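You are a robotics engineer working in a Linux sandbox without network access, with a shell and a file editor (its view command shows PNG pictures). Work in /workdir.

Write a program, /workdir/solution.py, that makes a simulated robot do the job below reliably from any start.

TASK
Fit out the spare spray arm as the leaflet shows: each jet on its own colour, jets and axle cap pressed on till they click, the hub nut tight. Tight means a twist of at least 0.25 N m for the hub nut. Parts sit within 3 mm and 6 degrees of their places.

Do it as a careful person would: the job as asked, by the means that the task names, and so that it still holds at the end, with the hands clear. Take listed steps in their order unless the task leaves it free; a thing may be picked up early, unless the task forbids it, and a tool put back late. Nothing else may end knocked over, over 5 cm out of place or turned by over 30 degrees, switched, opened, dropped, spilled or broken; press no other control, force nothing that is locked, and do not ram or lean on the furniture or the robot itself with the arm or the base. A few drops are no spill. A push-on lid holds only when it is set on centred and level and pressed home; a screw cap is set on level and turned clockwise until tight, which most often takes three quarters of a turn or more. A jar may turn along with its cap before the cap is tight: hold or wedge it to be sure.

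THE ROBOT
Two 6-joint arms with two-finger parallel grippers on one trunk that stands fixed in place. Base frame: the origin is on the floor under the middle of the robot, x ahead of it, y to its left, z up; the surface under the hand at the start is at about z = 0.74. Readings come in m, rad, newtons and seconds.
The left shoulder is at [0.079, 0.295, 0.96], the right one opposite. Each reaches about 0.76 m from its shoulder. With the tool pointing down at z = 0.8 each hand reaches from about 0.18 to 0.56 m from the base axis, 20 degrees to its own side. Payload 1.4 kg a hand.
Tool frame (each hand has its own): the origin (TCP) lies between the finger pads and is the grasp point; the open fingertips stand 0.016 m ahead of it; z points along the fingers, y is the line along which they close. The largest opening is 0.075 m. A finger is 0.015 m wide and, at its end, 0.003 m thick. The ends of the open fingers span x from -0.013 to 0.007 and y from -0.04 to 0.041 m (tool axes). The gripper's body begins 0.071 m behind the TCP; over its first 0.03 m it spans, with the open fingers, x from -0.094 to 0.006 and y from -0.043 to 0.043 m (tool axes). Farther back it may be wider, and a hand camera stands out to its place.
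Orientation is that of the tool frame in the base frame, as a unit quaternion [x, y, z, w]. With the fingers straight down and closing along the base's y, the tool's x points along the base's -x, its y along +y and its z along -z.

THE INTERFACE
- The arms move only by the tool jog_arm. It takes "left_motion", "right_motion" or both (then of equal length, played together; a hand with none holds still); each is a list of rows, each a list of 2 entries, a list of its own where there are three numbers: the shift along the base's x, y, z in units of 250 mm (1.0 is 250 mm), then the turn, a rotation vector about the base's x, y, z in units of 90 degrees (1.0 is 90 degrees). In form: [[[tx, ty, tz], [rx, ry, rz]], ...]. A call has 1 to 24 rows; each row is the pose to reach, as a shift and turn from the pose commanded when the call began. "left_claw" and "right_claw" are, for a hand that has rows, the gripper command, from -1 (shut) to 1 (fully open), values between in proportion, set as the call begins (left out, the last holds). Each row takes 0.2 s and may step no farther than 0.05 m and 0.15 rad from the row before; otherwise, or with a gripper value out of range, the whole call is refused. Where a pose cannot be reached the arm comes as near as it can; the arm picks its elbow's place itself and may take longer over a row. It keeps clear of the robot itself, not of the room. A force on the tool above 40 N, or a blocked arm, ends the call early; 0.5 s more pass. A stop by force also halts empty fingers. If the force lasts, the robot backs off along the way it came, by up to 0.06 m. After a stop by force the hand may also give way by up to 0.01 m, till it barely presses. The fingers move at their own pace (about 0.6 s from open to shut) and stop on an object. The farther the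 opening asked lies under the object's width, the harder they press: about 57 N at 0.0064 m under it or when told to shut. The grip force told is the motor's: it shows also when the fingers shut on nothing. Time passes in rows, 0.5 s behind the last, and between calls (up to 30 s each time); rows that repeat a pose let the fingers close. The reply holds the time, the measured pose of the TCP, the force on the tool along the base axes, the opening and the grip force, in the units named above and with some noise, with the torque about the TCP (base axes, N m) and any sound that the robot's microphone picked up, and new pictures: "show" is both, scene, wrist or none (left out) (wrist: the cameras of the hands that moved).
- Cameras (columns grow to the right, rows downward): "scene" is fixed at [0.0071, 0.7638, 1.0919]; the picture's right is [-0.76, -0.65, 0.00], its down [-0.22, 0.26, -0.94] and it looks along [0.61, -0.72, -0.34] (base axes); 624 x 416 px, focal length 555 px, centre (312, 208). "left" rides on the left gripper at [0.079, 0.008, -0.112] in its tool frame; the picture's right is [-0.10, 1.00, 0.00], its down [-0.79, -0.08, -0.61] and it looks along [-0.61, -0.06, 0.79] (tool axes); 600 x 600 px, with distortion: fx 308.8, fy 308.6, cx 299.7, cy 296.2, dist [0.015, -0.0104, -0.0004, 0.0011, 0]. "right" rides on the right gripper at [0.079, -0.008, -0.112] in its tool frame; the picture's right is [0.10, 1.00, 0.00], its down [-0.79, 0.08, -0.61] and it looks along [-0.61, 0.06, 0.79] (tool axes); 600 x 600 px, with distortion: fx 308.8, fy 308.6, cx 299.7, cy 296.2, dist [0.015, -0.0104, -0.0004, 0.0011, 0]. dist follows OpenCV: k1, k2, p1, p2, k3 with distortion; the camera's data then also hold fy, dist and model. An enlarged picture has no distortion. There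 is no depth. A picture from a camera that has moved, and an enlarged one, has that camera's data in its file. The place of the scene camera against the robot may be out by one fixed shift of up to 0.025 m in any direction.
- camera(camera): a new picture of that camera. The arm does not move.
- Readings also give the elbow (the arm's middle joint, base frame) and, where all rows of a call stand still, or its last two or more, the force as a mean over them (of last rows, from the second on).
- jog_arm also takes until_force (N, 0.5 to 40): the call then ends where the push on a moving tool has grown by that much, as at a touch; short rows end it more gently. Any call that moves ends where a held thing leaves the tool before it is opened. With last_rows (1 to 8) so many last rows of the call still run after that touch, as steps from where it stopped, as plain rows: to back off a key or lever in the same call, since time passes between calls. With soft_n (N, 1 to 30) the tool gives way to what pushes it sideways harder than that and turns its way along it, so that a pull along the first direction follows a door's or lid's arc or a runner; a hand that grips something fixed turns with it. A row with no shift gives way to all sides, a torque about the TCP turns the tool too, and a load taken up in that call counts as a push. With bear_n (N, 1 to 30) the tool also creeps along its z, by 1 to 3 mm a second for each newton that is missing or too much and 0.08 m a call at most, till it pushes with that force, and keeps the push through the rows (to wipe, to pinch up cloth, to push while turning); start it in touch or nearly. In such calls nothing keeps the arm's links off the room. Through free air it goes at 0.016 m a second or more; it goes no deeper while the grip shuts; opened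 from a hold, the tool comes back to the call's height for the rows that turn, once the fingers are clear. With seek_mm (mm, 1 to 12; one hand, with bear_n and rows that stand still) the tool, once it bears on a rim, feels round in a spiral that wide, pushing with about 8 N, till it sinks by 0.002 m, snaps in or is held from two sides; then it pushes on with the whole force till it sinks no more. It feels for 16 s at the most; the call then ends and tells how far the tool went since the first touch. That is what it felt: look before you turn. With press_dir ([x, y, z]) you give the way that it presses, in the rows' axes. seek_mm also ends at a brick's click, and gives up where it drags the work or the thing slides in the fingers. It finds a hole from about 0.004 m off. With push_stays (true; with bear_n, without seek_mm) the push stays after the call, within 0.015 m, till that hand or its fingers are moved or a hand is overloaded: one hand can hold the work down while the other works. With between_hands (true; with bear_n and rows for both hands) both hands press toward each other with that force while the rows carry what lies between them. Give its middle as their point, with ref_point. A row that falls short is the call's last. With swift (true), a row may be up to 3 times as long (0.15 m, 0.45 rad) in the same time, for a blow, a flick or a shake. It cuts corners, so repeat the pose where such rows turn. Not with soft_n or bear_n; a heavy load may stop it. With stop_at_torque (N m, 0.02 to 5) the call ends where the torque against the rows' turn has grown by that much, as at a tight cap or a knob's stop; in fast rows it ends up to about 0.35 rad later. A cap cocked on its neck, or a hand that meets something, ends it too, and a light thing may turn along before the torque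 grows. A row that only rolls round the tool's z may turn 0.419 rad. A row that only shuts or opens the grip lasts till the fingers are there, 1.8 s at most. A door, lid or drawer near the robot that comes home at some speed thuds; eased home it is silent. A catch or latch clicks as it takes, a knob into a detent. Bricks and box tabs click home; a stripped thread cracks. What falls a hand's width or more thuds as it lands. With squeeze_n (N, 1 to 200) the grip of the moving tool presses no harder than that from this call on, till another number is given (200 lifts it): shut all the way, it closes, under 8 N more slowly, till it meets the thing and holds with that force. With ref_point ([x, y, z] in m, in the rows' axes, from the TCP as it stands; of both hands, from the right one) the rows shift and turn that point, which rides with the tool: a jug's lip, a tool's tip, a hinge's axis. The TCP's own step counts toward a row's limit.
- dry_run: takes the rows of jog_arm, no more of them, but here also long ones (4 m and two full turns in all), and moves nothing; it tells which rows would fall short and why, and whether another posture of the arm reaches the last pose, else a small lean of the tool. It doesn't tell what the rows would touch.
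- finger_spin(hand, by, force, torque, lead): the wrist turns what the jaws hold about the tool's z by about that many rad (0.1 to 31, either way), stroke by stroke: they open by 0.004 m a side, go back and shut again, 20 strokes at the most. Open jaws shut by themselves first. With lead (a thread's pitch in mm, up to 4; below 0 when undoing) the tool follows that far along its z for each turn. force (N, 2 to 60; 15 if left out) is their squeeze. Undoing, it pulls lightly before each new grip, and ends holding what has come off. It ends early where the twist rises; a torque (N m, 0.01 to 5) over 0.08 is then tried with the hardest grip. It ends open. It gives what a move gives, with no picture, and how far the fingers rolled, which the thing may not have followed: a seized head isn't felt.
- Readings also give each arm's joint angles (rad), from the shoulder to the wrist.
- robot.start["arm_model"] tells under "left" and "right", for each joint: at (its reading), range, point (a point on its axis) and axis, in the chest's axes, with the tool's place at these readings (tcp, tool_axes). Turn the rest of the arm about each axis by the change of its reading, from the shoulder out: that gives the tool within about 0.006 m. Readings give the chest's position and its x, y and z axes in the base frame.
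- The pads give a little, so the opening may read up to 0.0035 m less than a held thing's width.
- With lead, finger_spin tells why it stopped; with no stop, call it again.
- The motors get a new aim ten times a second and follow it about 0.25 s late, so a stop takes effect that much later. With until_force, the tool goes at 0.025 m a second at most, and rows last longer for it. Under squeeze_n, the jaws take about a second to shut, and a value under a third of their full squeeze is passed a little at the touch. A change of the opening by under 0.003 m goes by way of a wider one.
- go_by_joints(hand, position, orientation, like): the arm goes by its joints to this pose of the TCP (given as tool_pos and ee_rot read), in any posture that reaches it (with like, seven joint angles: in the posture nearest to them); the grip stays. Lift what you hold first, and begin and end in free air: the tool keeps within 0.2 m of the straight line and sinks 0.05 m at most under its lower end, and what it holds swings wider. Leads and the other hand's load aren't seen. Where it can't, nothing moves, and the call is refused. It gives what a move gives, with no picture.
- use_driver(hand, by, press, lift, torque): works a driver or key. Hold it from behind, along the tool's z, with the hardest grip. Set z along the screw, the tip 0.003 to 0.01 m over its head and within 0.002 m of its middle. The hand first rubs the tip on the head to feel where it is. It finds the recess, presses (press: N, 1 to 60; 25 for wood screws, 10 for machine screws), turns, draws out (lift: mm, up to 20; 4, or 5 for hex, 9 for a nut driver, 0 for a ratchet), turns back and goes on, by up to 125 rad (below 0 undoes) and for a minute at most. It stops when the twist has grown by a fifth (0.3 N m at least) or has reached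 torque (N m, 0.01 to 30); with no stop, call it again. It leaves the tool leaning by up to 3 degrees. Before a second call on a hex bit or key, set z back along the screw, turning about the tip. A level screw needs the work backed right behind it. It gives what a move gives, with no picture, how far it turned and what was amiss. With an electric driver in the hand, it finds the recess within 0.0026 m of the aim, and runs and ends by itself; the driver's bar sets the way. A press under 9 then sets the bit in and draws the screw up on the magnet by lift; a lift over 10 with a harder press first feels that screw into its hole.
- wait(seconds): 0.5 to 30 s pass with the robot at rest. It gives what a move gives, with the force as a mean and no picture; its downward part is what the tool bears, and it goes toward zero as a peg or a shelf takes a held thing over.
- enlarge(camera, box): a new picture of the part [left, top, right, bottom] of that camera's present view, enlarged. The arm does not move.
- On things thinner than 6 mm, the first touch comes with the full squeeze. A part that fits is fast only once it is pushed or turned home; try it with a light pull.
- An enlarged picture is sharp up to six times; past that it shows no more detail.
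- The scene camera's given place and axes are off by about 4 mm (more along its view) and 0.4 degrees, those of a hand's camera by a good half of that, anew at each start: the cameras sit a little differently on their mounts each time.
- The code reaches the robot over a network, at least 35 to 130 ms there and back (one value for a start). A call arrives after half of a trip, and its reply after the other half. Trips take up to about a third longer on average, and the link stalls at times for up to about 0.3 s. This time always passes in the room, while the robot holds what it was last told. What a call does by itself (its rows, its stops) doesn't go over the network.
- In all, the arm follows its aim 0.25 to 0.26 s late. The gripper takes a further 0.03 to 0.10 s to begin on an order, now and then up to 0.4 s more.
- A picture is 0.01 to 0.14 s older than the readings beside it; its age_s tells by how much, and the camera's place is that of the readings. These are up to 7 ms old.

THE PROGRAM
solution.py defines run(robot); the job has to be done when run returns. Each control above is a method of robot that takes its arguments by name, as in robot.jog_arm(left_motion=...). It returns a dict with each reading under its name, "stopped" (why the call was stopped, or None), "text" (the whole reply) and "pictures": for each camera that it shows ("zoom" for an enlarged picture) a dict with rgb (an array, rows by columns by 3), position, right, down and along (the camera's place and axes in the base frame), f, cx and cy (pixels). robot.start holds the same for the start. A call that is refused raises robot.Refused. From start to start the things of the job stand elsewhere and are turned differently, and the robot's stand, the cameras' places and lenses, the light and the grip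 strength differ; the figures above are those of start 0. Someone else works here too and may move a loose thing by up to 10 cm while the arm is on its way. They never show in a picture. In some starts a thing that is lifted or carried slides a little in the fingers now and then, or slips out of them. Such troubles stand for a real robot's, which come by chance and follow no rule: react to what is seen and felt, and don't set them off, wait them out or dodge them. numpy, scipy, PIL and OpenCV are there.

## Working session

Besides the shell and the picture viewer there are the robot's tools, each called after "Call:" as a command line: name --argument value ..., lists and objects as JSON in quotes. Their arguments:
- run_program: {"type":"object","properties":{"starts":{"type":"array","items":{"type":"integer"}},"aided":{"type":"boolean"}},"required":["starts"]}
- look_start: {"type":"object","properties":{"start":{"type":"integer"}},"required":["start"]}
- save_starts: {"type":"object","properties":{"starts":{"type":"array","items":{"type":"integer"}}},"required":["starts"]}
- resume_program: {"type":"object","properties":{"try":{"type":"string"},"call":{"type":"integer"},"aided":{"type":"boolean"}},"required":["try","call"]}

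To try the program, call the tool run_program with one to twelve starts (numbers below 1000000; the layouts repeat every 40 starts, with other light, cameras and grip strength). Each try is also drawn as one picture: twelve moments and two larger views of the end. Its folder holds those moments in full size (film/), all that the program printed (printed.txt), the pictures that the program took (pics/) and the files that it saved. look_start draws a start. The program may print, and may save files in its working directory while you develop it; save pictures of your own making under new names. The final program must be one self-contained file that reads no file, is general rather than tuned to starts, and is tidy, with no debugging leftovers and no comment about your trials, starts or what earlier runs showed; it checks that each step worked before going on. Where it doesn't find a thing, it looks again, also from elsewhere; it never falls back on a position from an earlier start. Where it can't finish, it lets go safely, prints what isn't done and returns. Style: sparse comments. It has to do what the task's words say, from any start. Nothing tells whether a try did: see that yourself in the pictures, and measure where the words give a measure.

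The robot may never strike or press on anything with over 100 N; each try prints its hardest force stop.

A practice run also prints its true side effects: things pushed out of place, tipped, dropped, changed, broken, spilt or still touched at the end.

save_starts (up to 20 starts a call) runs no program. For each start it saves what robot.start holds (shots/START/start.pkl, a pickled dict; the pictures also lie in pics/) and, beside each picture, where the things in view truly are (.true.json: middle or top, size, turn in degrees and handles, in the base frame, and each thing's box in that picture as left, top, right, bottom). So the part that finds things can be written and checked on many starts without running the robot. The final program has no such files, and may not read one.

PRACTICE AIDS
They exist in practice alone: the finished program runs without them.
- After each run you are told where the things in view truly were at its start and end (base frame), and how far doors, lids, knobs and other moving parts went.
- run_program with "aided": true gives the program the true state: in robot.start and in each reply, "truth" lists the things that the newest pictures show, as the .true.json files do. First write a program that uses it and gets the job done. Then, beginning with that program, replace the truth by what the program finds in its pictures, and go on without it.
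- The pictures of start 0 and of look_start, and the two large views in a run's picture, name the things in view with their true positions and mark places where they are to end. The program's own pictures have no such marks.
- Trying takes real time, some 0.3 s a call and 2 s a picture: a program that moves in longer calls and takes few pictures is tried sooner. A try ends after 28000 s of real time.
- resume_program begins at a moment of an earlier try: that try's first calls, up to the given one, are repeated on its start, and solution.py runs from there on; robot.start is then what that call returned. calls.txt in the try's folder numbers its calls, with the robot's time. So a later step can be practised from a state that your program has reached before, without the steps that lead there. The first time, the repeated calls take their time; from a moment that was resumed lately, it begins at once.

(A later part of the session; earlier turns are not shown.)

View /workdir/runs/003_start0/film.png

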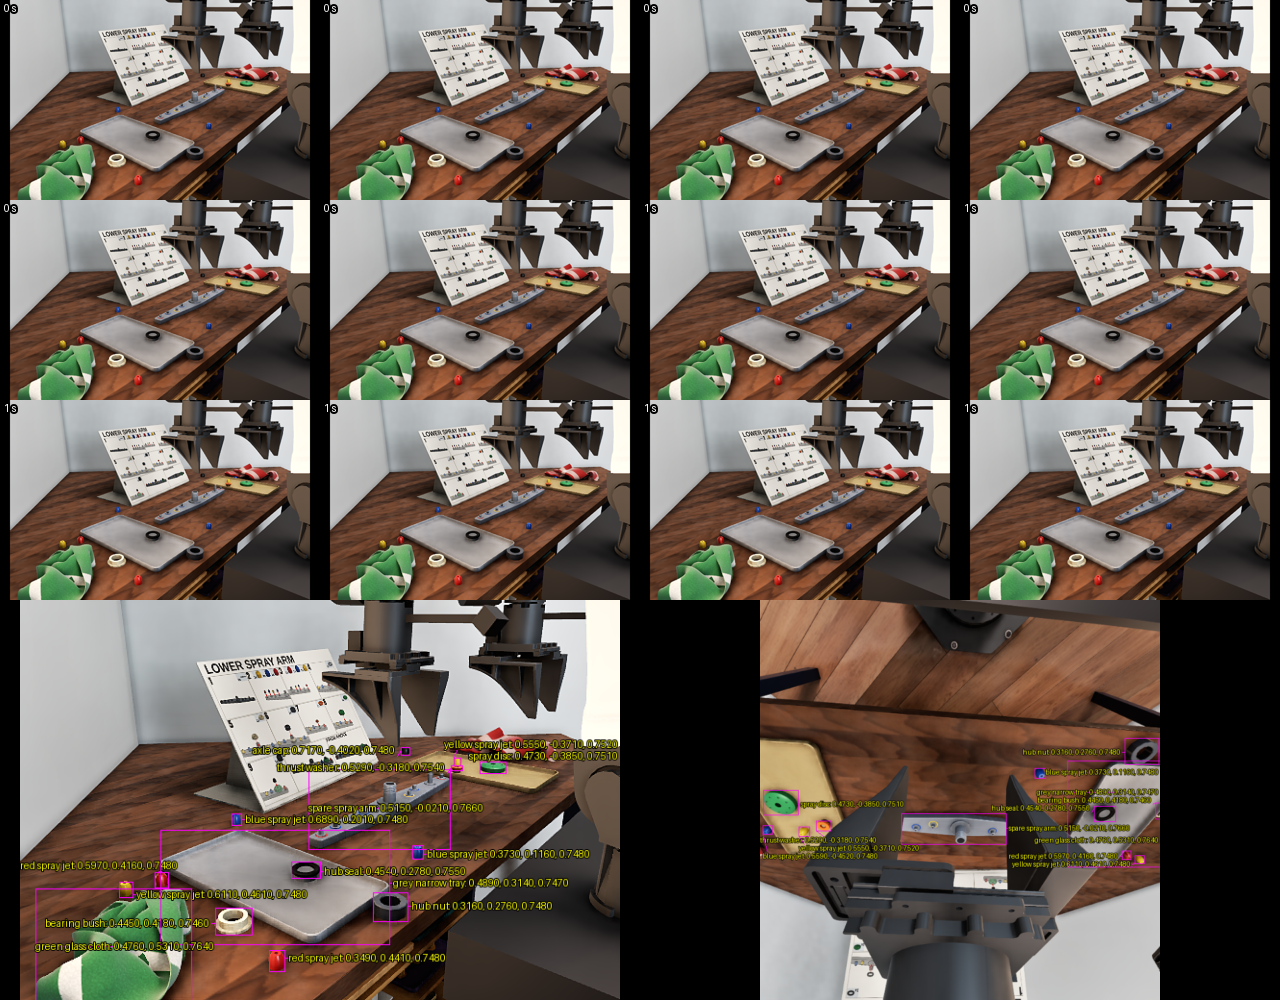

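View /workdir/runs/003_start0/pics/001_zoom.png

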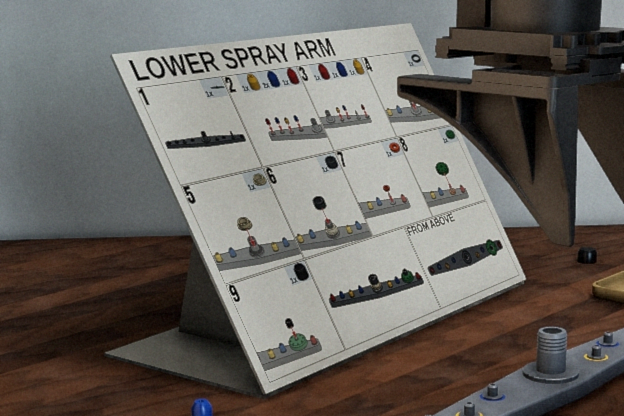

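View /workdir/runs/003_start0/pics/006_zoom.png

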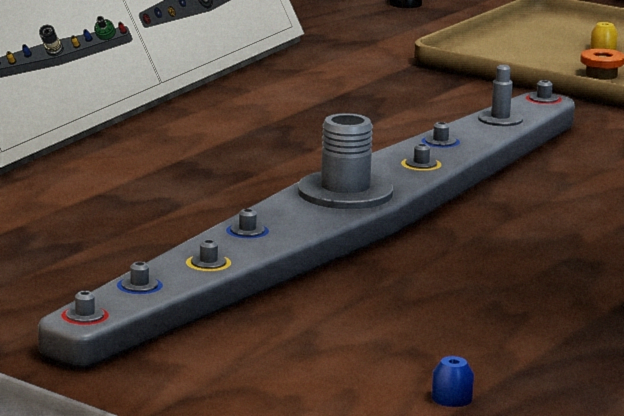

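View /workdir/runs/003_start0/pics/007_zoom.png

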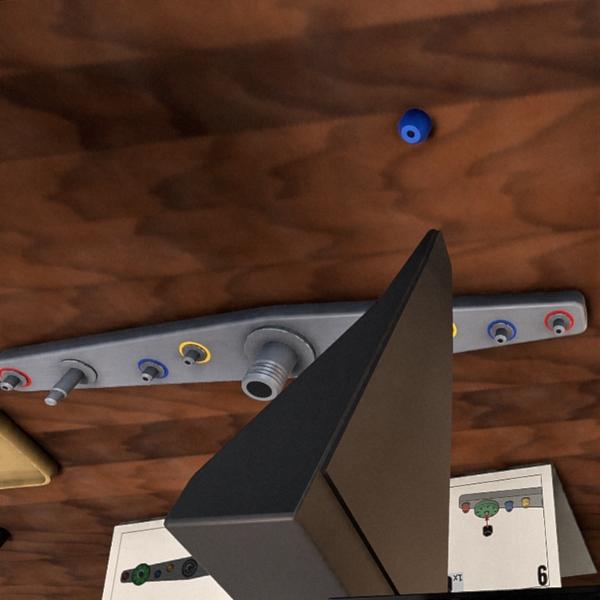

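```bash
cd /workdir; mkdir -p dev; cat > dev/truth.py <<'E'
import json,glob
def things(s):
    out={}
    for c in ('scene','left','right'):
        for t in json.load(open(f'/workdir/shots/{s}/pics/000_{c}.true.json'))['things']:
            out[(t['name'],tuple(t['centre']))]=t
    return list(out.values())
E
cat > /tmp/a.py <<'E'
import sys; sys.path.insert(0,'dev')
from truth import *
import pickle, collections
sz=collections.defaultdict(collections.Counter)
for s in range(40):
    T=things(s)
    d=pickle.load(open(f'shots/{s}/start.pkl','rb'))
    a=[t for t in T if 'spray arm' in t['name']][0]
    print(s,a['centre'],a['size'],a['yaw'],a['foot_top_z'],len(T),''.join(sorted(t['name'][0] for t in T if 'jet' in t['name'])),d['left_tool_pos'],d['right_tool_pos'],d['pictures']['scene']['position'],d['chest position'][2])
    for t in T: sz[t['name']][(tuple(t.get('size',[])),t.get('tilt'),round(t['foot_top_z'][0]-a['foot_top_z'][0],3) if 'foot_top_z' in t else None)]+=1
for k,v in sz.items(): print(k,dict(v))
E
python3 /tmp/a.py
cat > /tmp/b.py <<'E'
import pickle, numpy as np
from PIL import Image
for k in range(4):
    ims=[pickle.load(open(f'shots/{s}/start.pkl','rb'))['pictures']['scene']['rgb'] for s in range(k*12,min(40,k*12+12))]
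    while len(ims)<12: ims.append(ims[0]*0)
    Image.fromarray(np.vstack([np.hstack(ims[i*3:i*3+3]) for i in range(4)])).save(f'/tmp/sheet{k}.png')
E
python3 /tmp/b.py
```

```text
0 [0.515, -0.021, 0.766] [0.426, 0.058, 0.053] -90.0 [0.74, 0.793] 16 bbbrryy [0.3289, 0.219, 0.9611] [0.2707, -0.0438, 0.9612] [0.0071 0.7638 1.0919] 0.9601
1 [0.515, -0.092, 0.766] [0.426, 0.058, 0.053] -90.0 [0.74, 0.793] 16 bbbrryy [0.3322, 0.2099, 0.9849] [0.3241, -0.0851, 0.9611] [ 0.3252 -0.9189  1.2657] 0.9601
2 [0.443, -0.016, 0.766] [0.426, 0.058, 0.053] -100.0 [0.74, 0.793] 16 bbbrryy [0.2802, 0.5711, 0.9619] [0.3231, -0.0895, 0.9613] [ 0.0672 -0.7696  1.1642] 0.96
3 [0.515, -0.021, 0.766] [0.426, 0.058, 0.053] -90.0 [0.74, 0.793] 16 bbbrryy [0.2851, 0.1736, 1.0274] [0.3141, -0.1141, 0.9873] [0.0374 0.7834 1.2107] 0.9601
4 [0.515, -0.092, 0.766] [0.426, 0.058, 0.053] -90.0 [0.74, 0.793] 16 bbbrryy [0.3026, 0.1433, 0.961] [0.2698, -0.4477, 0.9598] [-4.0000e-04  7.2630e-01  1.0562e+00] 0.9599
5 [0.477, -0.053, 0.766] [0.426, 0.058, 0.053] -91.0 [0.74, 0.793] 16 bbbrryy [0.2432, 0.481, 0.9603] [0.2746, -0.4392, 1.0097] [-0.0081  0.0566  1.8246] 0.96
6 [0.55, 0.014, 0.766] [0.426, 0.058, 0.053] -90.0 [0.74, 0.793] 16 bbbrryy [0.3239, 0.2259, 0.9913] [0.3188, -0.1014, 0.9612] [0.14   0.8181 1.1312] 0.96
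7 [0.444, 0.049, 0.766] [0.426, 0.058, 0.053] -90.0 [0.74, 0.793] 16 bbbrryy [0.3076, 0.2467, 0.961] [0.3052, -0.3808, 0.9823] [-0.087   0.8564  1.0755] 0.96
8 [0.373, -0.021, 0.766] [0.426, 0.058, 0.053] -90.0 [0.74, 0.793] 16 bbbrryy [0.2892, 0.1664, 1.0252] [0.2641, -0.0707, 1.0077] [-0.0103  0.7891  1.1872] 0.9602
9 [0.515, -0.161, 0.766] [0.426, 0.058, 0.053] -88.0 [0.74, 0.793] 16 bbbrryy [0.3232, 0.0881, 0.9611] [0.3382, -0.2034, 0.9611] [-0.0996 -1.0166  1.6477] 0.9599
10 [0.444, -0.163, 0.766] [0.426, 0.058, 0.053] -90.0 [0.74, 0.793] 16 bbbrryy [0.2769, 0.4356, 0.9599] [0.3234, -0.2273, 1.0199] [ 0.1437 -1.0318  1.1237] 0.96
11 [0.409, -0.127, 0.766] [0.426, 0.058, 0.053] -90.0 [0.74, 0.793] 16 bbbrryy [0.3196, 0.1013, 0.9612] [0.3481, -0.1878, 0.9612] [ 0.1399 -0.3638  1.871 ] 0.96
12 [0.515, -0.021, 0.766] [0.426, 0.058, 0.053] -90.0 [0.74, 0.793] 16 bbbrryy [0.3278, 0.2689, 0.9609] [0.2928, -0.4052, 0.9603] [-0.1029  1.1536  1.5761] 0.96
13 [0.479, 0.014, 0.766] [0.426, 0.058, 0.053] -90.0 [0.74, 0.793] 16 bbbrryy [0.318, 0.2356, 0.9609] [0.2666, -0.0625, 0.9979] [ 0.2914 -0.7963  1.0781] 0.96
14 [0.444, -0.163, 0.766] [0.426, 0.058, 0.053] -90.0 [0.74, 0.793] 16 bbbrryy [0.2681, 0.0574, 0.9609] [0.3084, -0.2468, 1.0178] [ 0.0853 -0.9064  1.4877] 0.9602
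15 [0.485, -0.056, 0.766] [0.426, 0.058, 0.053] -93.0 [0.74, 0.793] 16 bbbrryy [0.348, 0.2542, 0.9611] [0.283, -0.4248, 0.9593] [-0.1333  0.8344  1.128 ] 0.9601
16 [0.444, -0.021, 0.766] [0.426, 0.058, 0.053] -90.0 [0.74, 0.793] 16 bbbrryy [0.3559, 0.1741, 0.9611] [0.2679, -0.059, 0.961] [0.1758 0.793  1.1506] 0.9602
17 [0.515, -0.021, 0.766] [0.426, 0.058, 0.053] -90.0 [0.74, 0.793] 16 bbbrryy [0.2811, 0.1823, 1.0188] [0.283, -0.4238, 0.9983] [0.1272 0.9153 1.1625] 0.96
18 [0.515, -0.163, 0.766] [0.426, 0.058, 0.053] -90.0 [0.74, 0.793] 16 bbbrryy [0.3147, 0.1148, 0.9611] [0.2815, -0.1792, 1.0193] [0.1749 0.7867 1.1649] 0.96
19 [0.409, -0.057, 0.766] [0.426, 0.058, 0.053] -90.0 [0.74, 0.793] 16 bbbrryy [0.2831, 0.1743, 1.0247] [0.2616, -0.0759, 1.0067] [0.0411 0.7066 1.2814] 0.9601
20 [0.444, -0.092, 0.766] [0.426, 0.058, 0.053] -90.0 [0.74, 0.793] 16 bbbrry [0.3521, 0.1785, 0.9615] [0.2678, -0.4509, 0.9601] [ 0.0395 -0.107   1.8012] 0.9601
21 [0.444, -0.092, 0.766] [0.426, 0.058, 0.053] -90.0 [0.74, 0.793] 16 bbbrryy [0.2912, 0.1627, 1.0292] [0.2846, -0.4239, 0.9604] [ 0.1543 -0.8839  1.0738] 0.9601
22 [0.515, -0.163, 0.766] [0.426, 0.058, 0.053] -90.0 [0.74, 0.793] 16 bbbrryy [0.2773, 0.4366, 0.9987] [0.2401, -0.4845, 0.9614] [ 0.1604 -0.4565  1.8708] 0.9601
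23 [0.479, 0.014, 0.766] [0.426, 0.058, 0.053] -90.0 [0.74, 0.793] 16 bbbrryy [0.3072, 0.2489, 0.9607] [0.2725, -0.0348, 0.9609] [ 0.0538 -0.7246  1.1814] 0.9601
24 [0.512, -0.095, 0.766] [0.426, 0.058, 0.053] -92.0 [0.74, 0.793] 16 bbbrryy [0.2653, 0.4543, 1.0204] [0.256, -0.4683, 0.9611] [ 0.289  -0.6795  1.5907] 0.96
25 [0.515, -0.163, 0.766] [0.426, 0.058, 0.053] -90.0 [0.74, 0.793] 16 bbbrryy [0.2909, 0.4121, 0.9576] [0.2199, -0.5071, 0.9611] [0.1162 0.4131 1.6772] 0.9599
26 [0.444, 0.049, 0.766] [0.426, 0.058, 0.053] -90.0 [0.74, 0.793] 16 bbbrryy [0.2048, 0.5157, 0.9606] [0.2704, -0.0439, 0.9611] [0.1944 0.1557 1.8436] 0.96
27 [0.444, -0.021, 0.766] [0.426, 0.058, 0.053] -90.0 [0.74, 0.793] 16 bbbrryy [0.3176, 0.2339, 0.9609] [0.2933, -0.4078, 0.959] [0.0913 0.9444 1.0971] 0.9601
28 [0.515, -0.163, 0.766] [0.426, 0.058, 0.053] -90.0 [0.74, 0.793] 16 bbrryy [0.2627, 0.4613, 0.9597] [0.2605, -0.4643, 0.961] [ 0.1076 -0.8584  1.9072] 0.96
29 [0.444, -0.163, 0.766] [0.426, 0.058, 0.053] -90.0 [0.74, 0.793] 16 bbbrryy [0.2728, 0.0312, 0.961] [0.3233, -0.2705, 0.9838] [-0.0017 -0.7875  1.3698] 0.96
30 [0.515, -0.092, 0.766] [0.426, 0.058, 0.053] -90.0 [0.74, 0.793] 16 bbbrryy [0.3161, 0.1068, 0.9612] [0.2568, -0.4666, 0.9599] [-0.2459  1.0247  1.1796] 0.9598
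31 [0.476, 0.021, 0.766] [0.426, 0.058, 0.053] -87.0 [0.74, 0.793] 16 bbbrryy [0.3678, 0.3068, 0.9612] [0.2956, -0.4022, 0.959] [ 0.1765 -0.0308  1.7952] 0.9599
32 [0.479, 0.014, 0.766] [0.426, 0.058, 0.053] -90.0 [0.74, 0.793] 16 bbbrryy [0.3474, 0.2517, 0.9611] [0.2904, -0.4109, 0.9866] [0.0204 0.8961 1.111 ] 0.96
33 [0.373, -0.092, 0.766] [0.426, 0.058, 0.053] -90.0 [0.74, 0.793] 16 bbbrryy [0.3036, 0.1416, 1.0247] [0.3019, -0.1421, 0.9611] [ 0.1674 -0.7986  1.4634] 0.96
34 [0.444, -0.021, 0.766] [0.426, 0.058, 0.053] -90.0 [0.74, 0.793] 16 bbbrryy [0.2166, 0.5091, 0.9604] [0.2919, -0.4076, 0.96] [0.1749 0.127  1.8795] 0.96
35 [0.409, -0.057, 0.766] [0.426, 0.058, 0.053] -90.0 [0.74, 0.793] 16 bbbrryy [0.309, 0.2478, 0.9608] [0.3219, -0.0885, 0.9615] [ 0.0036 -0.8115  1.2102] 0.9601
36 [0.373, -0.092, 0.766] [0.426, 0.058, 0.053] -90.0 [0.74, 0.793] 16 bbbrryy [0.3055, 0.1345, 0.9612] [0.312, -0.1188, 0.9999] [0.093  0.7944 1.1399] 0.9599
37 [0.409, -0.057, 0.766] [0.426, 0.058, 0.053] -90.0 [0.74, 0.793] 16 bbbrryy [0.2974, 0.2623, 1.0146] [0.2992, -0.3939, 0.9881] [ 0.1527 -0.1091  1.8246] 0.96
38 [0.444, 0.049, 0.766] [0.426, 0.058, 0.053] -90.0 [0.74, 0.793] 16 bbbrryy [0.3242, 0.2263, 0.9609] [0.2958, -0.4051, 0.9595] [ 0.1605 -0.2361  1.7755] 0.96
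39 [0.55, -0.127, 0.766] [0.426, 0.058, 0.053] -90.0 [0.74, 0.793] 15 bbrryy [0.2693, 0.454, 0.9598] [0.2841, -0.1736, 1.0221] [ 0.0324 -0.6654  1.4849] 0.9599
spare spray arm {((0.426, 0.058, 0.053), 0, 0.0): 40}
hub seal {((0.04, 0.04, 0.006), 0, 0.012): 40}
bearing bush {((0.044, 0.044, 0.012), 0, 0.0): 29, ((0.044, 0.044, 0.012), 0, 0.004): 11}
thrust washer {((0.026, 0.026, 0.005), 0, 0.012): 40}
spray disc {((0.056, 0.056, 0.014), 0, 0.004): 21, ((0.056, 0.056, 0.014), 0, 0.0): 19}
red spray jet {((0.016, 0.016, 0.016), 0, 0.0): 65, ((0.016, 0.016, 0.016), 0, 0.004): 14, ((0.016, 0.016, 0.016), 120, -0.004): 1}
blue spray jet {((0.016, 0.016, 0.016), 0, 0.0): 85, ((0.016, 0.016, 0.016), 0, 0.004): 33}
yellow spray jet {((0.016, 0.016, 0.016), 0, 0.004): 26, ((0.016, 0.016, 0.016), 0, 0.0): 53}
hub nut {((0.042, 0.042, 0.017), 0, 0.0): 29, ((0.042, 0.042, 0.017), 0, 0.004): 11}
axle cap {((0.022, 0.022, 0.015), 0, 0.0): 25, ((0.022, 0.022, 0.015), 0, 0.004): 15}
grey narrow tray {((0.16, 0.3, 0.015), 0, 0.0): 31}
green glass cloth {((), None, None): 16}
beige narrow tray {((0.16, 0.3, 0.015), 0, 0.0): 28}
red tea towel {((), None, None): 6}
spray arm leaflet {((0.42, 0.193, 0.265), 0, 0.0): 1}
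```

View /tmp/sheet0.png

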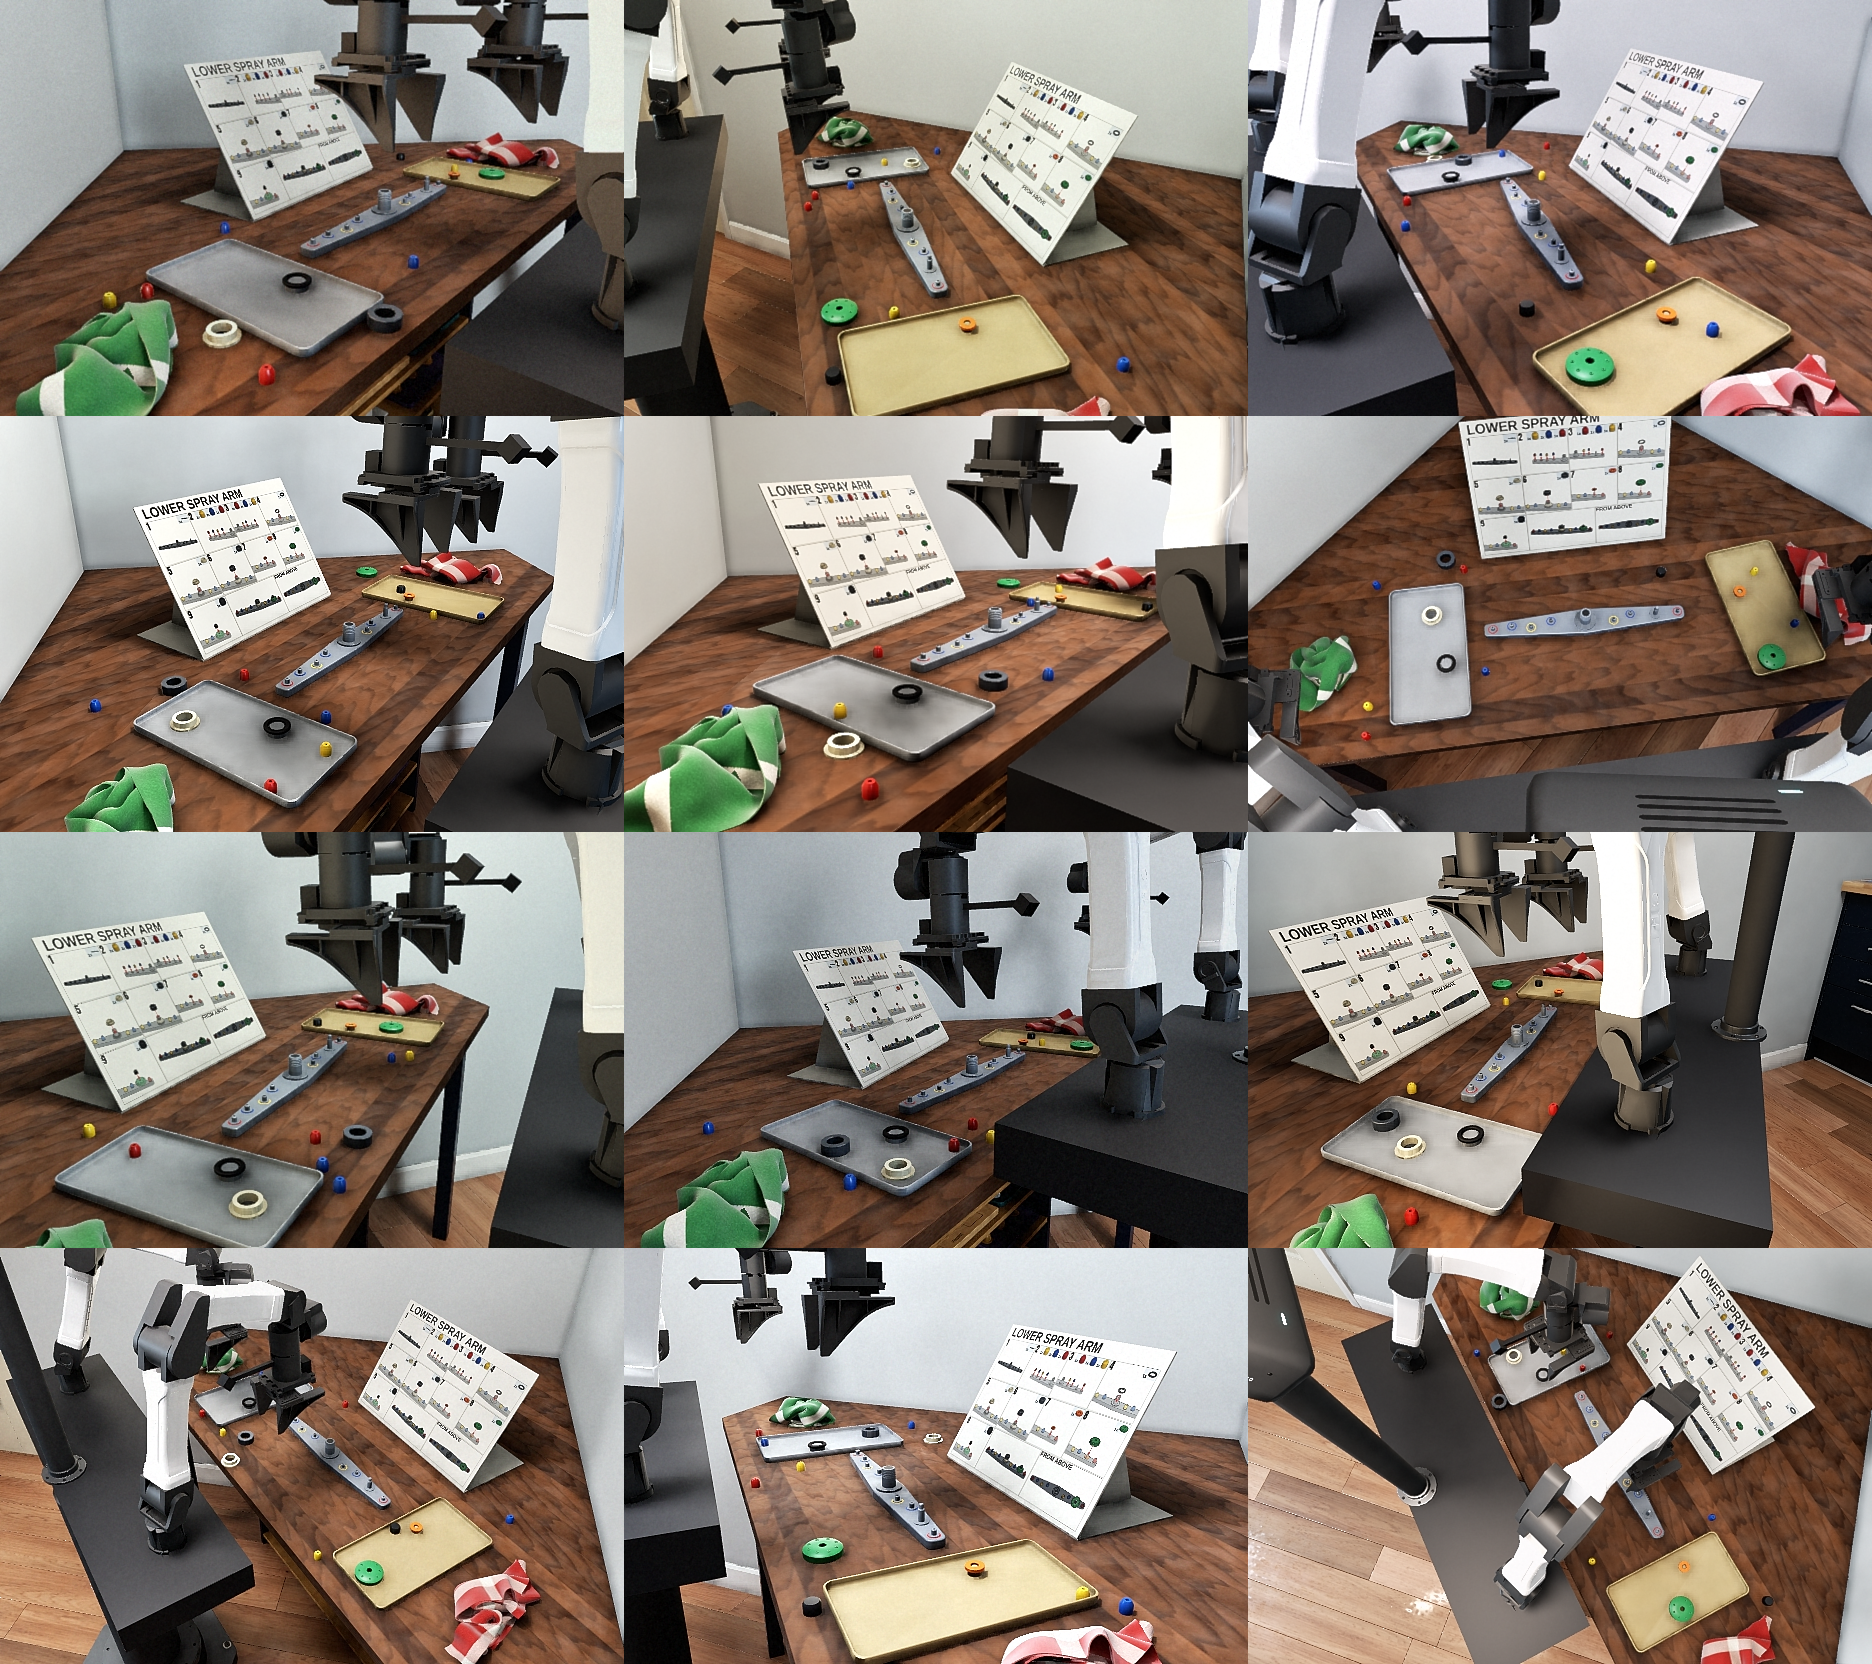

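```bash
cd /workdir; cat > /tmp/a.py <<'E'
import sys; sys.path.insert(0,'dev')
from truth import *
import numpy as np, cv2
col={'red':(0,0,255),'blue':(255,0,0),'yellow':(0,200,220),'hub seal':(0,0,0),'bearing':(200,200,0),'thrust':(0,128,255),'spray disc':(0,180,0),'hub nut':(128,128,128),'axle':(255,0,255)}
im=np.full((750,1700,3),255,np.uint8); im2=im.copy()
def px(p): return (int(850-p[1]*1000),int(900-p[0]*1000))
for sy in (.3,-.3):
    for r in (.2,.3,.4,.5,.6,.7): cv2.circle(im,px((.06,sy)),int(r*1000),(200,200,200))
rows=[]
for s in range(40):
    T=things(s)
    a=[t for t in T if 'spare spray arm' in t['name']][0]
    c=np.array(a['centre']); th=np.radians(a['yaw']); u=np.array([np.cos(th),np.sin(th),0]); v=np.array([-u[1],u[0],0])
    cv2.line(im,px(c-u*.213),px(c+u*.213),(100,100,100))
    P=[t for t in T if any(t['name'].startswith(k) for k in col) and 'towel' not in t['name']]
    for t in P:
        k=[k for k in col if t['name'].startswith(k)][0]
        p=np.array(t['centre'])
        cv2.circle(im,px(p),5,col[k],-1)
        q=((p-c)@v+.5,-(p-c)@u); cv2.circle(im2,px(q),5,col[k],-1)
        side=1 if q[1]>0 else -1
        gap=min(np.hypot(*(p-o['centre'])[:2])-o['size'][0]/2-t['size'][0]/2 for o in P if o is not t)
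        rows.append((np.hypot(p[0]-.06,p[1]-.3*side),s,t['name'],t['centre'],round(gap,3)))
        if t['tilt']: print(s,t)
cv2.line(im2,px((.5,.213)),px((.5,-.213)),(0,0,0))
cv2.imwrite('/tmp/d.png',np.vstack([im,im2]))
rows.sort()
for r in rows[:5]+rows[-25:]: print(r)
rows.sort(key=lambda r:r[4])
for r in rows[:20]: print(r)
E
python3 /tmp/a.py
```

```text
13 {'name': 'red spray jet', 'centre': [0.58, 0.237, 0.748], 'size': [0.016, 0.016, 0.016], 'yaw': 141.0, 'tilt': 120, 'foot_top_z': [0.736, 0.76]}
(np.float64(0.14509651959988565), 33, 'blue spray jet', [0.193, 0.358, 0.748], np.float64(0.112))
(np.float64(0.15062536307010183), 19, 'blue spray jet', [0.208, 0.272, 0.748], np.float64(0.115))
(np.float64(0.1550290295396317), 19, 'blue spray jet', [0.215, -0.303, 0.748], np.float64(0.097))
(np.float64(0.1578131806916013), 11, 'blue spray jet', [0.217, 0.316, 0.748], np.float64(0.073))
(np.float64(0.16154875425084528), 36, 'red spray jet', [0.207, 0.367, 0.748], np.float64(0.164))
(np.float64(0.6274432245231436), 14, 'blue spray jet', [0.622, -0.579, 0.748], np.float64(0.181))
(np.float64(0.6299603162104737), 17, 'bearing bush', [0.687, 0.239, 0.746], np.float64(0.11))
(np.float64(0.6350787352761861), 30, 'axle cap', [0.679, -0.442, 0.748], np.float64(0.135))
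(np.float64(0.6356390485173169), 18, 'bearing bush', [0.651, 0.066, 0.746], np.float64(0.167))
(np.float64(0.6361768622010705), 1, 'blue spray jet', [0.696, 0.285, 0.748], np.float64(0.078))
(np.float64(0.6367432763681137), 0, 'blue spray jet', [0.689, 0.201, 0.748], np.float64(0.218))
(np.float64(0.6420381608596173), 17, 'axle cap', [0.702, -0.293, 0.748], np.float64(0.154))
(np.float64(0.645378183703168), 28, 'red spray jet', [0.652, 0.043, 0.748], np.float64(0.115))
(np.float64(0.6532939613986952), 24, 'axle cap', [0.708, -0.383, 0.748], np.float64(0.067))
(np.float64(0.6549656479541505), 25, 'bearing bush', [0.674, 0.072, 0.746], np.float64(0.058))
(np.float64(0.6571795797192727), 39, 'yellow spray jet', [0.694, -0.473, 0.748], np.float64(0.128))
(np.float64(0.6613077952058329), 3, 'spray disc', [0.708, -0.432, 0.747], np.float64(0.12))
(np.float64(0.6632721914870244), 32, 'hub nut', [0.717, 0.391, 0.748], np.float64(0.119))
(np.float64(0.6648706641144577), 0, 'axle cap', [0.717, -0.402, 0.748], np.float64(0.146))
(np.float64(0.669711131757566), 4, 'spray disc', [0.712, -0.453, 0.747], np.float64(0.097))
(np.float64(0.674035607368038), 3, 'blue spray jet', [0.728, 0.39, 0.748], np.float64(0.096))
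(np.float64(0.6749592580296977), 25, 'red spray jet', [0.731, 0.227, 0.748], np.float64(0.096))
(np.float64(0.6760599085879889), 6, 'yellow spray jet', [0.736, 0.309, 0.748], np.float64(0.091))
(np.float64(0.6779749257900324), 22, 'axle cap', [0.655, -0.625, 0.748], np.float64(0.079))
(np.float64(0.6781659089043034), 39, 'red spray jet', [0.738, 0.285, 0.748], np.float64(0.236))
(np.float64(0.6846845989212844), 9, 'red spray jet', [0.672, -0.007, 0.748], np.float64(0.233))
(np.float64(0.6862433970538442), 1, 'blue spray jet', [0.709, -0.523, 0.748], np.float64(0.203))
(np.float64(0.7013130542061797), 22, 'yellow spray jet', [0.716, -0.548, 0.748], np.float64(0.079))
(np.float64(0.7022485315043386), 9, 'blue spray jet', [0.717, -0.548, 0.748], np.float64(0.187))
(np.float64(0.7138550272989607), 25, 'blue spray jet', [0.75, 0.117, 0.748], np.float64(0.058))
(np.float64(0.5904117207508671), 5, 'red spray jet', [0.641, 0.195, 0.748], np.float64(0.018))
(np.float64(0.6116804721421145), 5, 'hub nut', [0.668, 0.233, 0.748], np.float64(0.018))
(np.float64(0.45385570394124164), 9, 'axle cap', [0.493, -0.436, 0.752], np.float64(0.019))
(np.float64(0.49554111837465115), 9, 'thrust washer', [0.529, -0.46, 0.754], np.float64(0.019))
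(np.float64(0.32708561570328953), 13, 'yellow spray jet', [0.361, -0.172, 0.748], np.float64(0.02))
(np.float64(0.35242304124446805), 13, 'spray disc', [0.401, -0.211, 0.747], np.float64(0.02))
(np.float64(0.3361547262794322), 27, 'yellow spray jet', [0.386, 0.382, 0.752], np.float64(0.021))
(np.float64(0.3639189470198), 27, 'hub nut', [0.421, 0.346, 0.752], np.float64(0.021))
(np.float64(0.35861121008691293), 6, 'yellow spray jet', [0.401, -0.189, 0.748], np.float64(0.022))
(np.float64(0.3938591118661596), 6, 'blue spray jet', [0.43, -0.165, 0.748], np.float64(0.022))
(np.float64(0.35148968690418214), 16, 'spray disc', [0.407, -0.356, 0.751], np.float64(0.023))
(np.float64(0.3994058086708304), 16, 'thrust washer', [0.459, -0.318, 0.754], np.float64(0.023))
(np.float64(0.28270479302622376), 38, 'axle cap', [0.341, -0.269, 0.752], np.float64(0.024))
(np.float64(0.3310966626228661), 38, 'spray disc', [0.391, -0.308, 0.751], np.float64(0.024))
(np.float64(0.3434210244000795), 12, 'red spray jet', [0.337, 0.097, 0.748], np.float64(0.024))
(np.float64(0.34977850134049115), 12, 'blue spray jet', [0.364, 0.127, 0.748], np.float64(0.024))
(np.float64(0.38837224411638893), 7, 'yellow spray jet', [0.448, -0.283, 0.752], np.float64(0.027))
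(np.float64(0.43015462336234395), 7, 'thrust washer', [0.488, -0.257, 0.754], np.float64(0.027))
(np.float64(0.2758042784294689), 19, 'bearing bush', [0.252, 0.102, 0.746], np.float64(0.029))
(np.float64(0.29044965140278617), 19, 'red spray jet', [0.216, 0.055, 0.748], np.float64(0.029))
```

View /tmp/d.png

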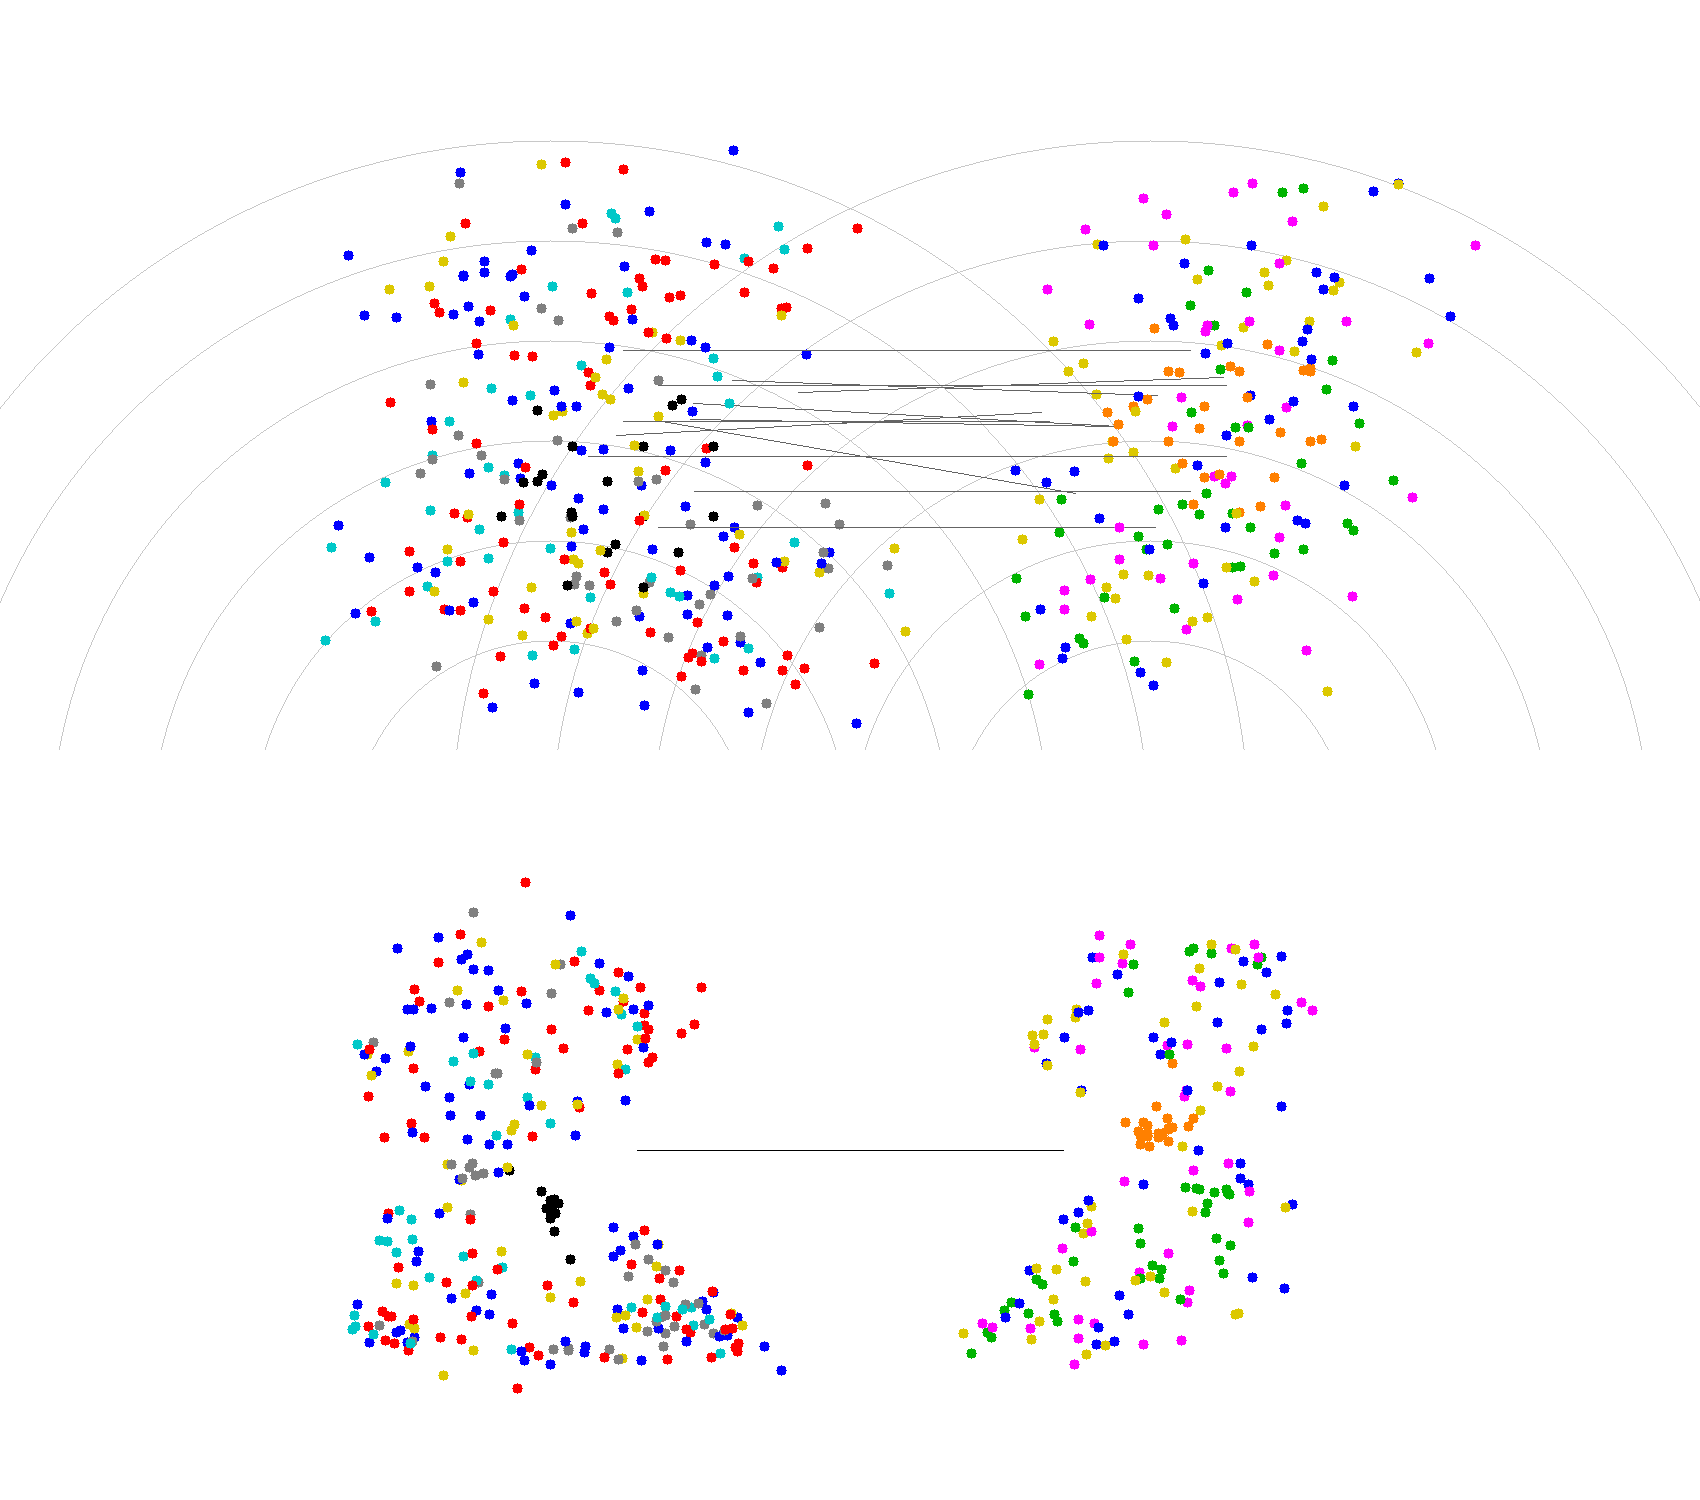

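```bash
cd /workdir; cat > dev/kin0.py <<'E'
import numpy as np, cv2, pickle, time
from scipy.spatial.transform import Rotation as Rot

def rv(v): return Rot.from_rotvec(v).as_matrix()
def Rz(a): return rv([0,0,a])
def Ry(a): return rv([0,a,0])
def Rx(a): return rv([a,0,0])
DOWN=np.diag([-1.,1,-1])
def tool_rot(yaw,lean=0.):
    return Rz(yaw)@Ry(-lean)@DOWN

class Kin:
    def __init__(s,m,chest):
        s.at=np.array(m['at']); s.rng=np.array(m['range']); s.pt=np.array(m['point'])+chest; s.ax=np.array(m['axis'])
        s.tcp=np.array(m['tcp'])+chest; s.R0=Rot.from_matrix(np.array(m['tool_axes']).T).as_matrix()
        s.sg=np.sign(s.ax[0][2])
        s.base=np.array([s.pt[0][0],s.pt[0][1],s.pt[1][2]])
    def poe(s,q):
        R=np.eye(3);t=np.zeros(3)
        for i in (0,1,3,4,5,6):
            r=rv(s.ax[i]/np.linalg.norm(s.ax[i])*(q[i]-s.at[i]))
            t=t+R@(s.pt[i]-r@s.pt[i]);R=R@r
        return R@s.tcp+t,R@s.R0
E
cat > /tmp/a.py <<'E'
import sys; sys.path.insert(0,'dev')
from kin0 import *
np.set_printoptions(precision=4,suppress=True)
for st in (0,1,5,9):
  d=pickle.load(open(f'shots/{st}/start.pkl','rb'))
  print(d['chest position'],d['chest axes'])
  for h in ('left','right'):
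    m=d['arm_model'][h]; k=Kin(m,np.array(d['chest position']))
    print(h,k.base,k.rng[0],np.abs(k.R0-Rot.from_quat(d[h+'_ee_rot']).as_matrix()).max())
    p,R=k.poe([0,0,0,np.pi/2,np.pi/2,np.pi/2,0]); print(p,R.ravel())
    print(np.linalg.norm(k.pt[3]-k.pt[1]),np.linalg.norm(k.pt[4]-k.pt[3]),k.R0.T@(k.tcp-k.pt[5]),k.R0.T@(k.tcp-k.pt[6]),k.R0.T@(k.tcp-k.pt[4]))
    p=d['pictures'][h]; print(p['f'],p['fy'],p['cx'],p['cy'],p['dist'],p['model'],k.R0.T@(p['position']-k.tcp),k.R0.T@p['along'],k.R0.T@p['right'],p['rgb'].shape)
E
python3 /tmp/a.py
```

```text
[-0.0, 0.0001, 0.9601] [[1.0, 0.0, 0.0], [0.0, 1.0, 0.0], [0.0, 0.0, 1.0]]
left [0.06   0.3001 0.9601] [-2.5831  3.0194] 0.0010017493379090715
[0.281  0.3001 1.0438] [-1.     -0.0001 -0.0001 -0.0001  1.      0.0001  0.0001  0.0001 -1.    ]
0.2640403188908844 0.2522185758424625 [0.0822 0.0097 0.1662] [ 0.044 -0.     0.131] [ 0.044  -0.      0.2403]
308.8 308.6 299.7 296.2 [ 0.015  -0.0104 -0.0004  0.0011  0.    ] radial [ 0.08    0.0076 -0.1115] [-0.61   -0.06    0.7902] [-0.0978  0.9952  0.0001] (600, 600, 3)
right [ 0.06   -0.2999  0.9601] [-2.5831  3.0194] 0.0014011803208882597
[ 0.281  -0.2999  1.0438] [-1.      0.0001  0.0001  0.0001  1.      0.     -0.0001  0.     -1.    ]
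0.2639632171345092 0.252191474875738 [ 0.0719 -0.0279  0.1663] [0.044  0.0001 0.131 ] [0.044  0.0001 0.2403]
308.8 308.6 299.7 296.2 [ 0.015  -0.0104 -0.0004  0.0011  0.    ] radial [ 0.0797 -0.0083 -0.1113] [-0.6101  0.0596  0.7901] [0.0973 0.9952 0.    ] (600, 600, 3)
[-0.0001, -0.0001, 0.9601] [[1.0, 0.0, 0.0], [0.0, 1.0, 0.0], [0.0, 0.0, 1.0]]
left [0.0599 0.2999 0.9601] [-2.5831  3.0194] 0.00039995956497805747
[0.2809 0.2998 1.0439] [-1.      0.0001 -0.      0.0001  1.     -0.      0.     -0.     -1.    ]
0.264040716557125 0.25222446352406025 [0.0821 0.0105 0.1663] [ 0.044  -0.0001  0.131 ] [0.0439 0.0004 0.2403]
308.8 308.6 299.7 296.2 [ 0.015  -0.0104 -0.0004  0.0011  0.    ] radial [ 0.0795  0.0075 -0.1116] [-0.6085 -0.0582  0.7915] [-0.0971  0.9952 -0.0014] (600, 600, 3)
right [ 0.0599 -0.3001  0.9601] [-2.5831  3.0194] 0.0016018223422021634
[ 0.281  -0.3     1.0438] [-1.     -0.      0.0001 -0.      1.      0.     -0.0001  0.     -1.    ]
0.2640076703431172 0.25221389731733657 [ 0.0764 -0.0225  0.1663] [0.0439 0.     0.131 ] [0.0442 0.0003 0.2403]
308.8 308.6 299.7 296.2 [ 0.015  -0.0104 -0.0004  0.0011  0.    ] radial [ 0.0792 -0.0082 -0.1112] [-0.6087  0.0609  0.7911] [ 0.0976  0.9952 -0.0015] (600, 600, 3)
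[-0.0001, 0.0, 0.96] [[1.0, 0.0, 0.0], [0.0, 1.0, 0.0], [0.0, 0.0, 1.0]]
left [0.0599 0.3    0.96  ] [-2.5831  3.0194] 0.0014000399849815768
[0.2809 0.3001 1.0437] [-1.      0.     -0.0001  0.      1.     -0.0001  0.0001 -0.0001 -1.    ]
0.2640395424931653 0.25230990864411174 [ 0.0751 -0.0243  0.1662] [0.044  0.0001 0.131 ] [ 0.0438 -0.0002  0.2403]
308.8 308.6 299.7 296.2 [ 0.015  -0.0104 -0.0004  0.0011  0.    ] radial [ 0.0798  0.0079 -0.1117] [-0.6096 -0.0591  0.7905] [-0.0968  0.9953 -0.0001] (600, 600, 3)
right [ 0.0599 -0.3     0.96  ] [-2.5831  3.0194] 0.0014049653663581844
[ 0.2809 -0.3     1.0437] [-1.      0.0001 -0.0001  0.0001  1.      0.      0.0001  0.     -1.    ]
0.26395719349924895 0.2522375864140791 [0.0789 0.0183 0.1663] [ 0.044 -0.     0.131] [0.0436 0.0006 0.2403]
308.8 308.6 299.7 296.2 [ 0.015  -0.0104 -0.0004  0.0011  0.    ] radial [ 0.0797 -0.0078 -0.1115] [-0.6095  0.0604  0.7904] [0.0986 0.9951 0.0001] (600, 600, 3)
[-0.0, 0.0, 0.9599] [[1.0, 0.0, 0.0], [0.0, 1.0, 0.0], [0.0, 0.0, 1.0]]
left [0.06   0.3    0.9599] [-2.5831  3.0194] 0.001703018022546494
[0.2811 0.3    1.0436] [-1.      0.0001  0.0001  0.0001  1.      0.     -0.0001  0.     -1.    ]
0.26398547308516807 0.2522241859933341 [0.0766 0.0223 0.1663] [0.0439 0.     0.1311] [ 0.0441 -0.0002  0.2404]
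308.8 308.6 299.7 296.2 [ 0.015  -0.0104 -0.0004  0.0011  0.    ] radial [ 0.0795  0.0082 -0.1115] [-0.609  -0.0601  0.7909] [-0.0981  0.9952  0.0002] (600, 600, 3)
right [ 0.06   -0.3     0.9599] [-2.5831  3.0194] 0.0012002216704504881
[ 0.2809 -0.3     1.0436] [-1.      0.0001 -0.0001  0.0001  1.      0.0001  0.0001  0.0001 -1.    ]
0.264013048919935 0.25221752516429147 [ 0.082  -0.0111  0.1664] [0.0441 0.     0.131 ] [ 0.0439 -0.0005  0.2403]
308.8 308.6 299.7 296.2 [ 0.015  -0.0104 -0.0004  0.0011  0.    ] radial [ 0.0796 -0.0074 -0.1114] [-0.6091  0.0592  0.7908] [0.0969 0.9953 0.0001] (600, 600, 3)
```

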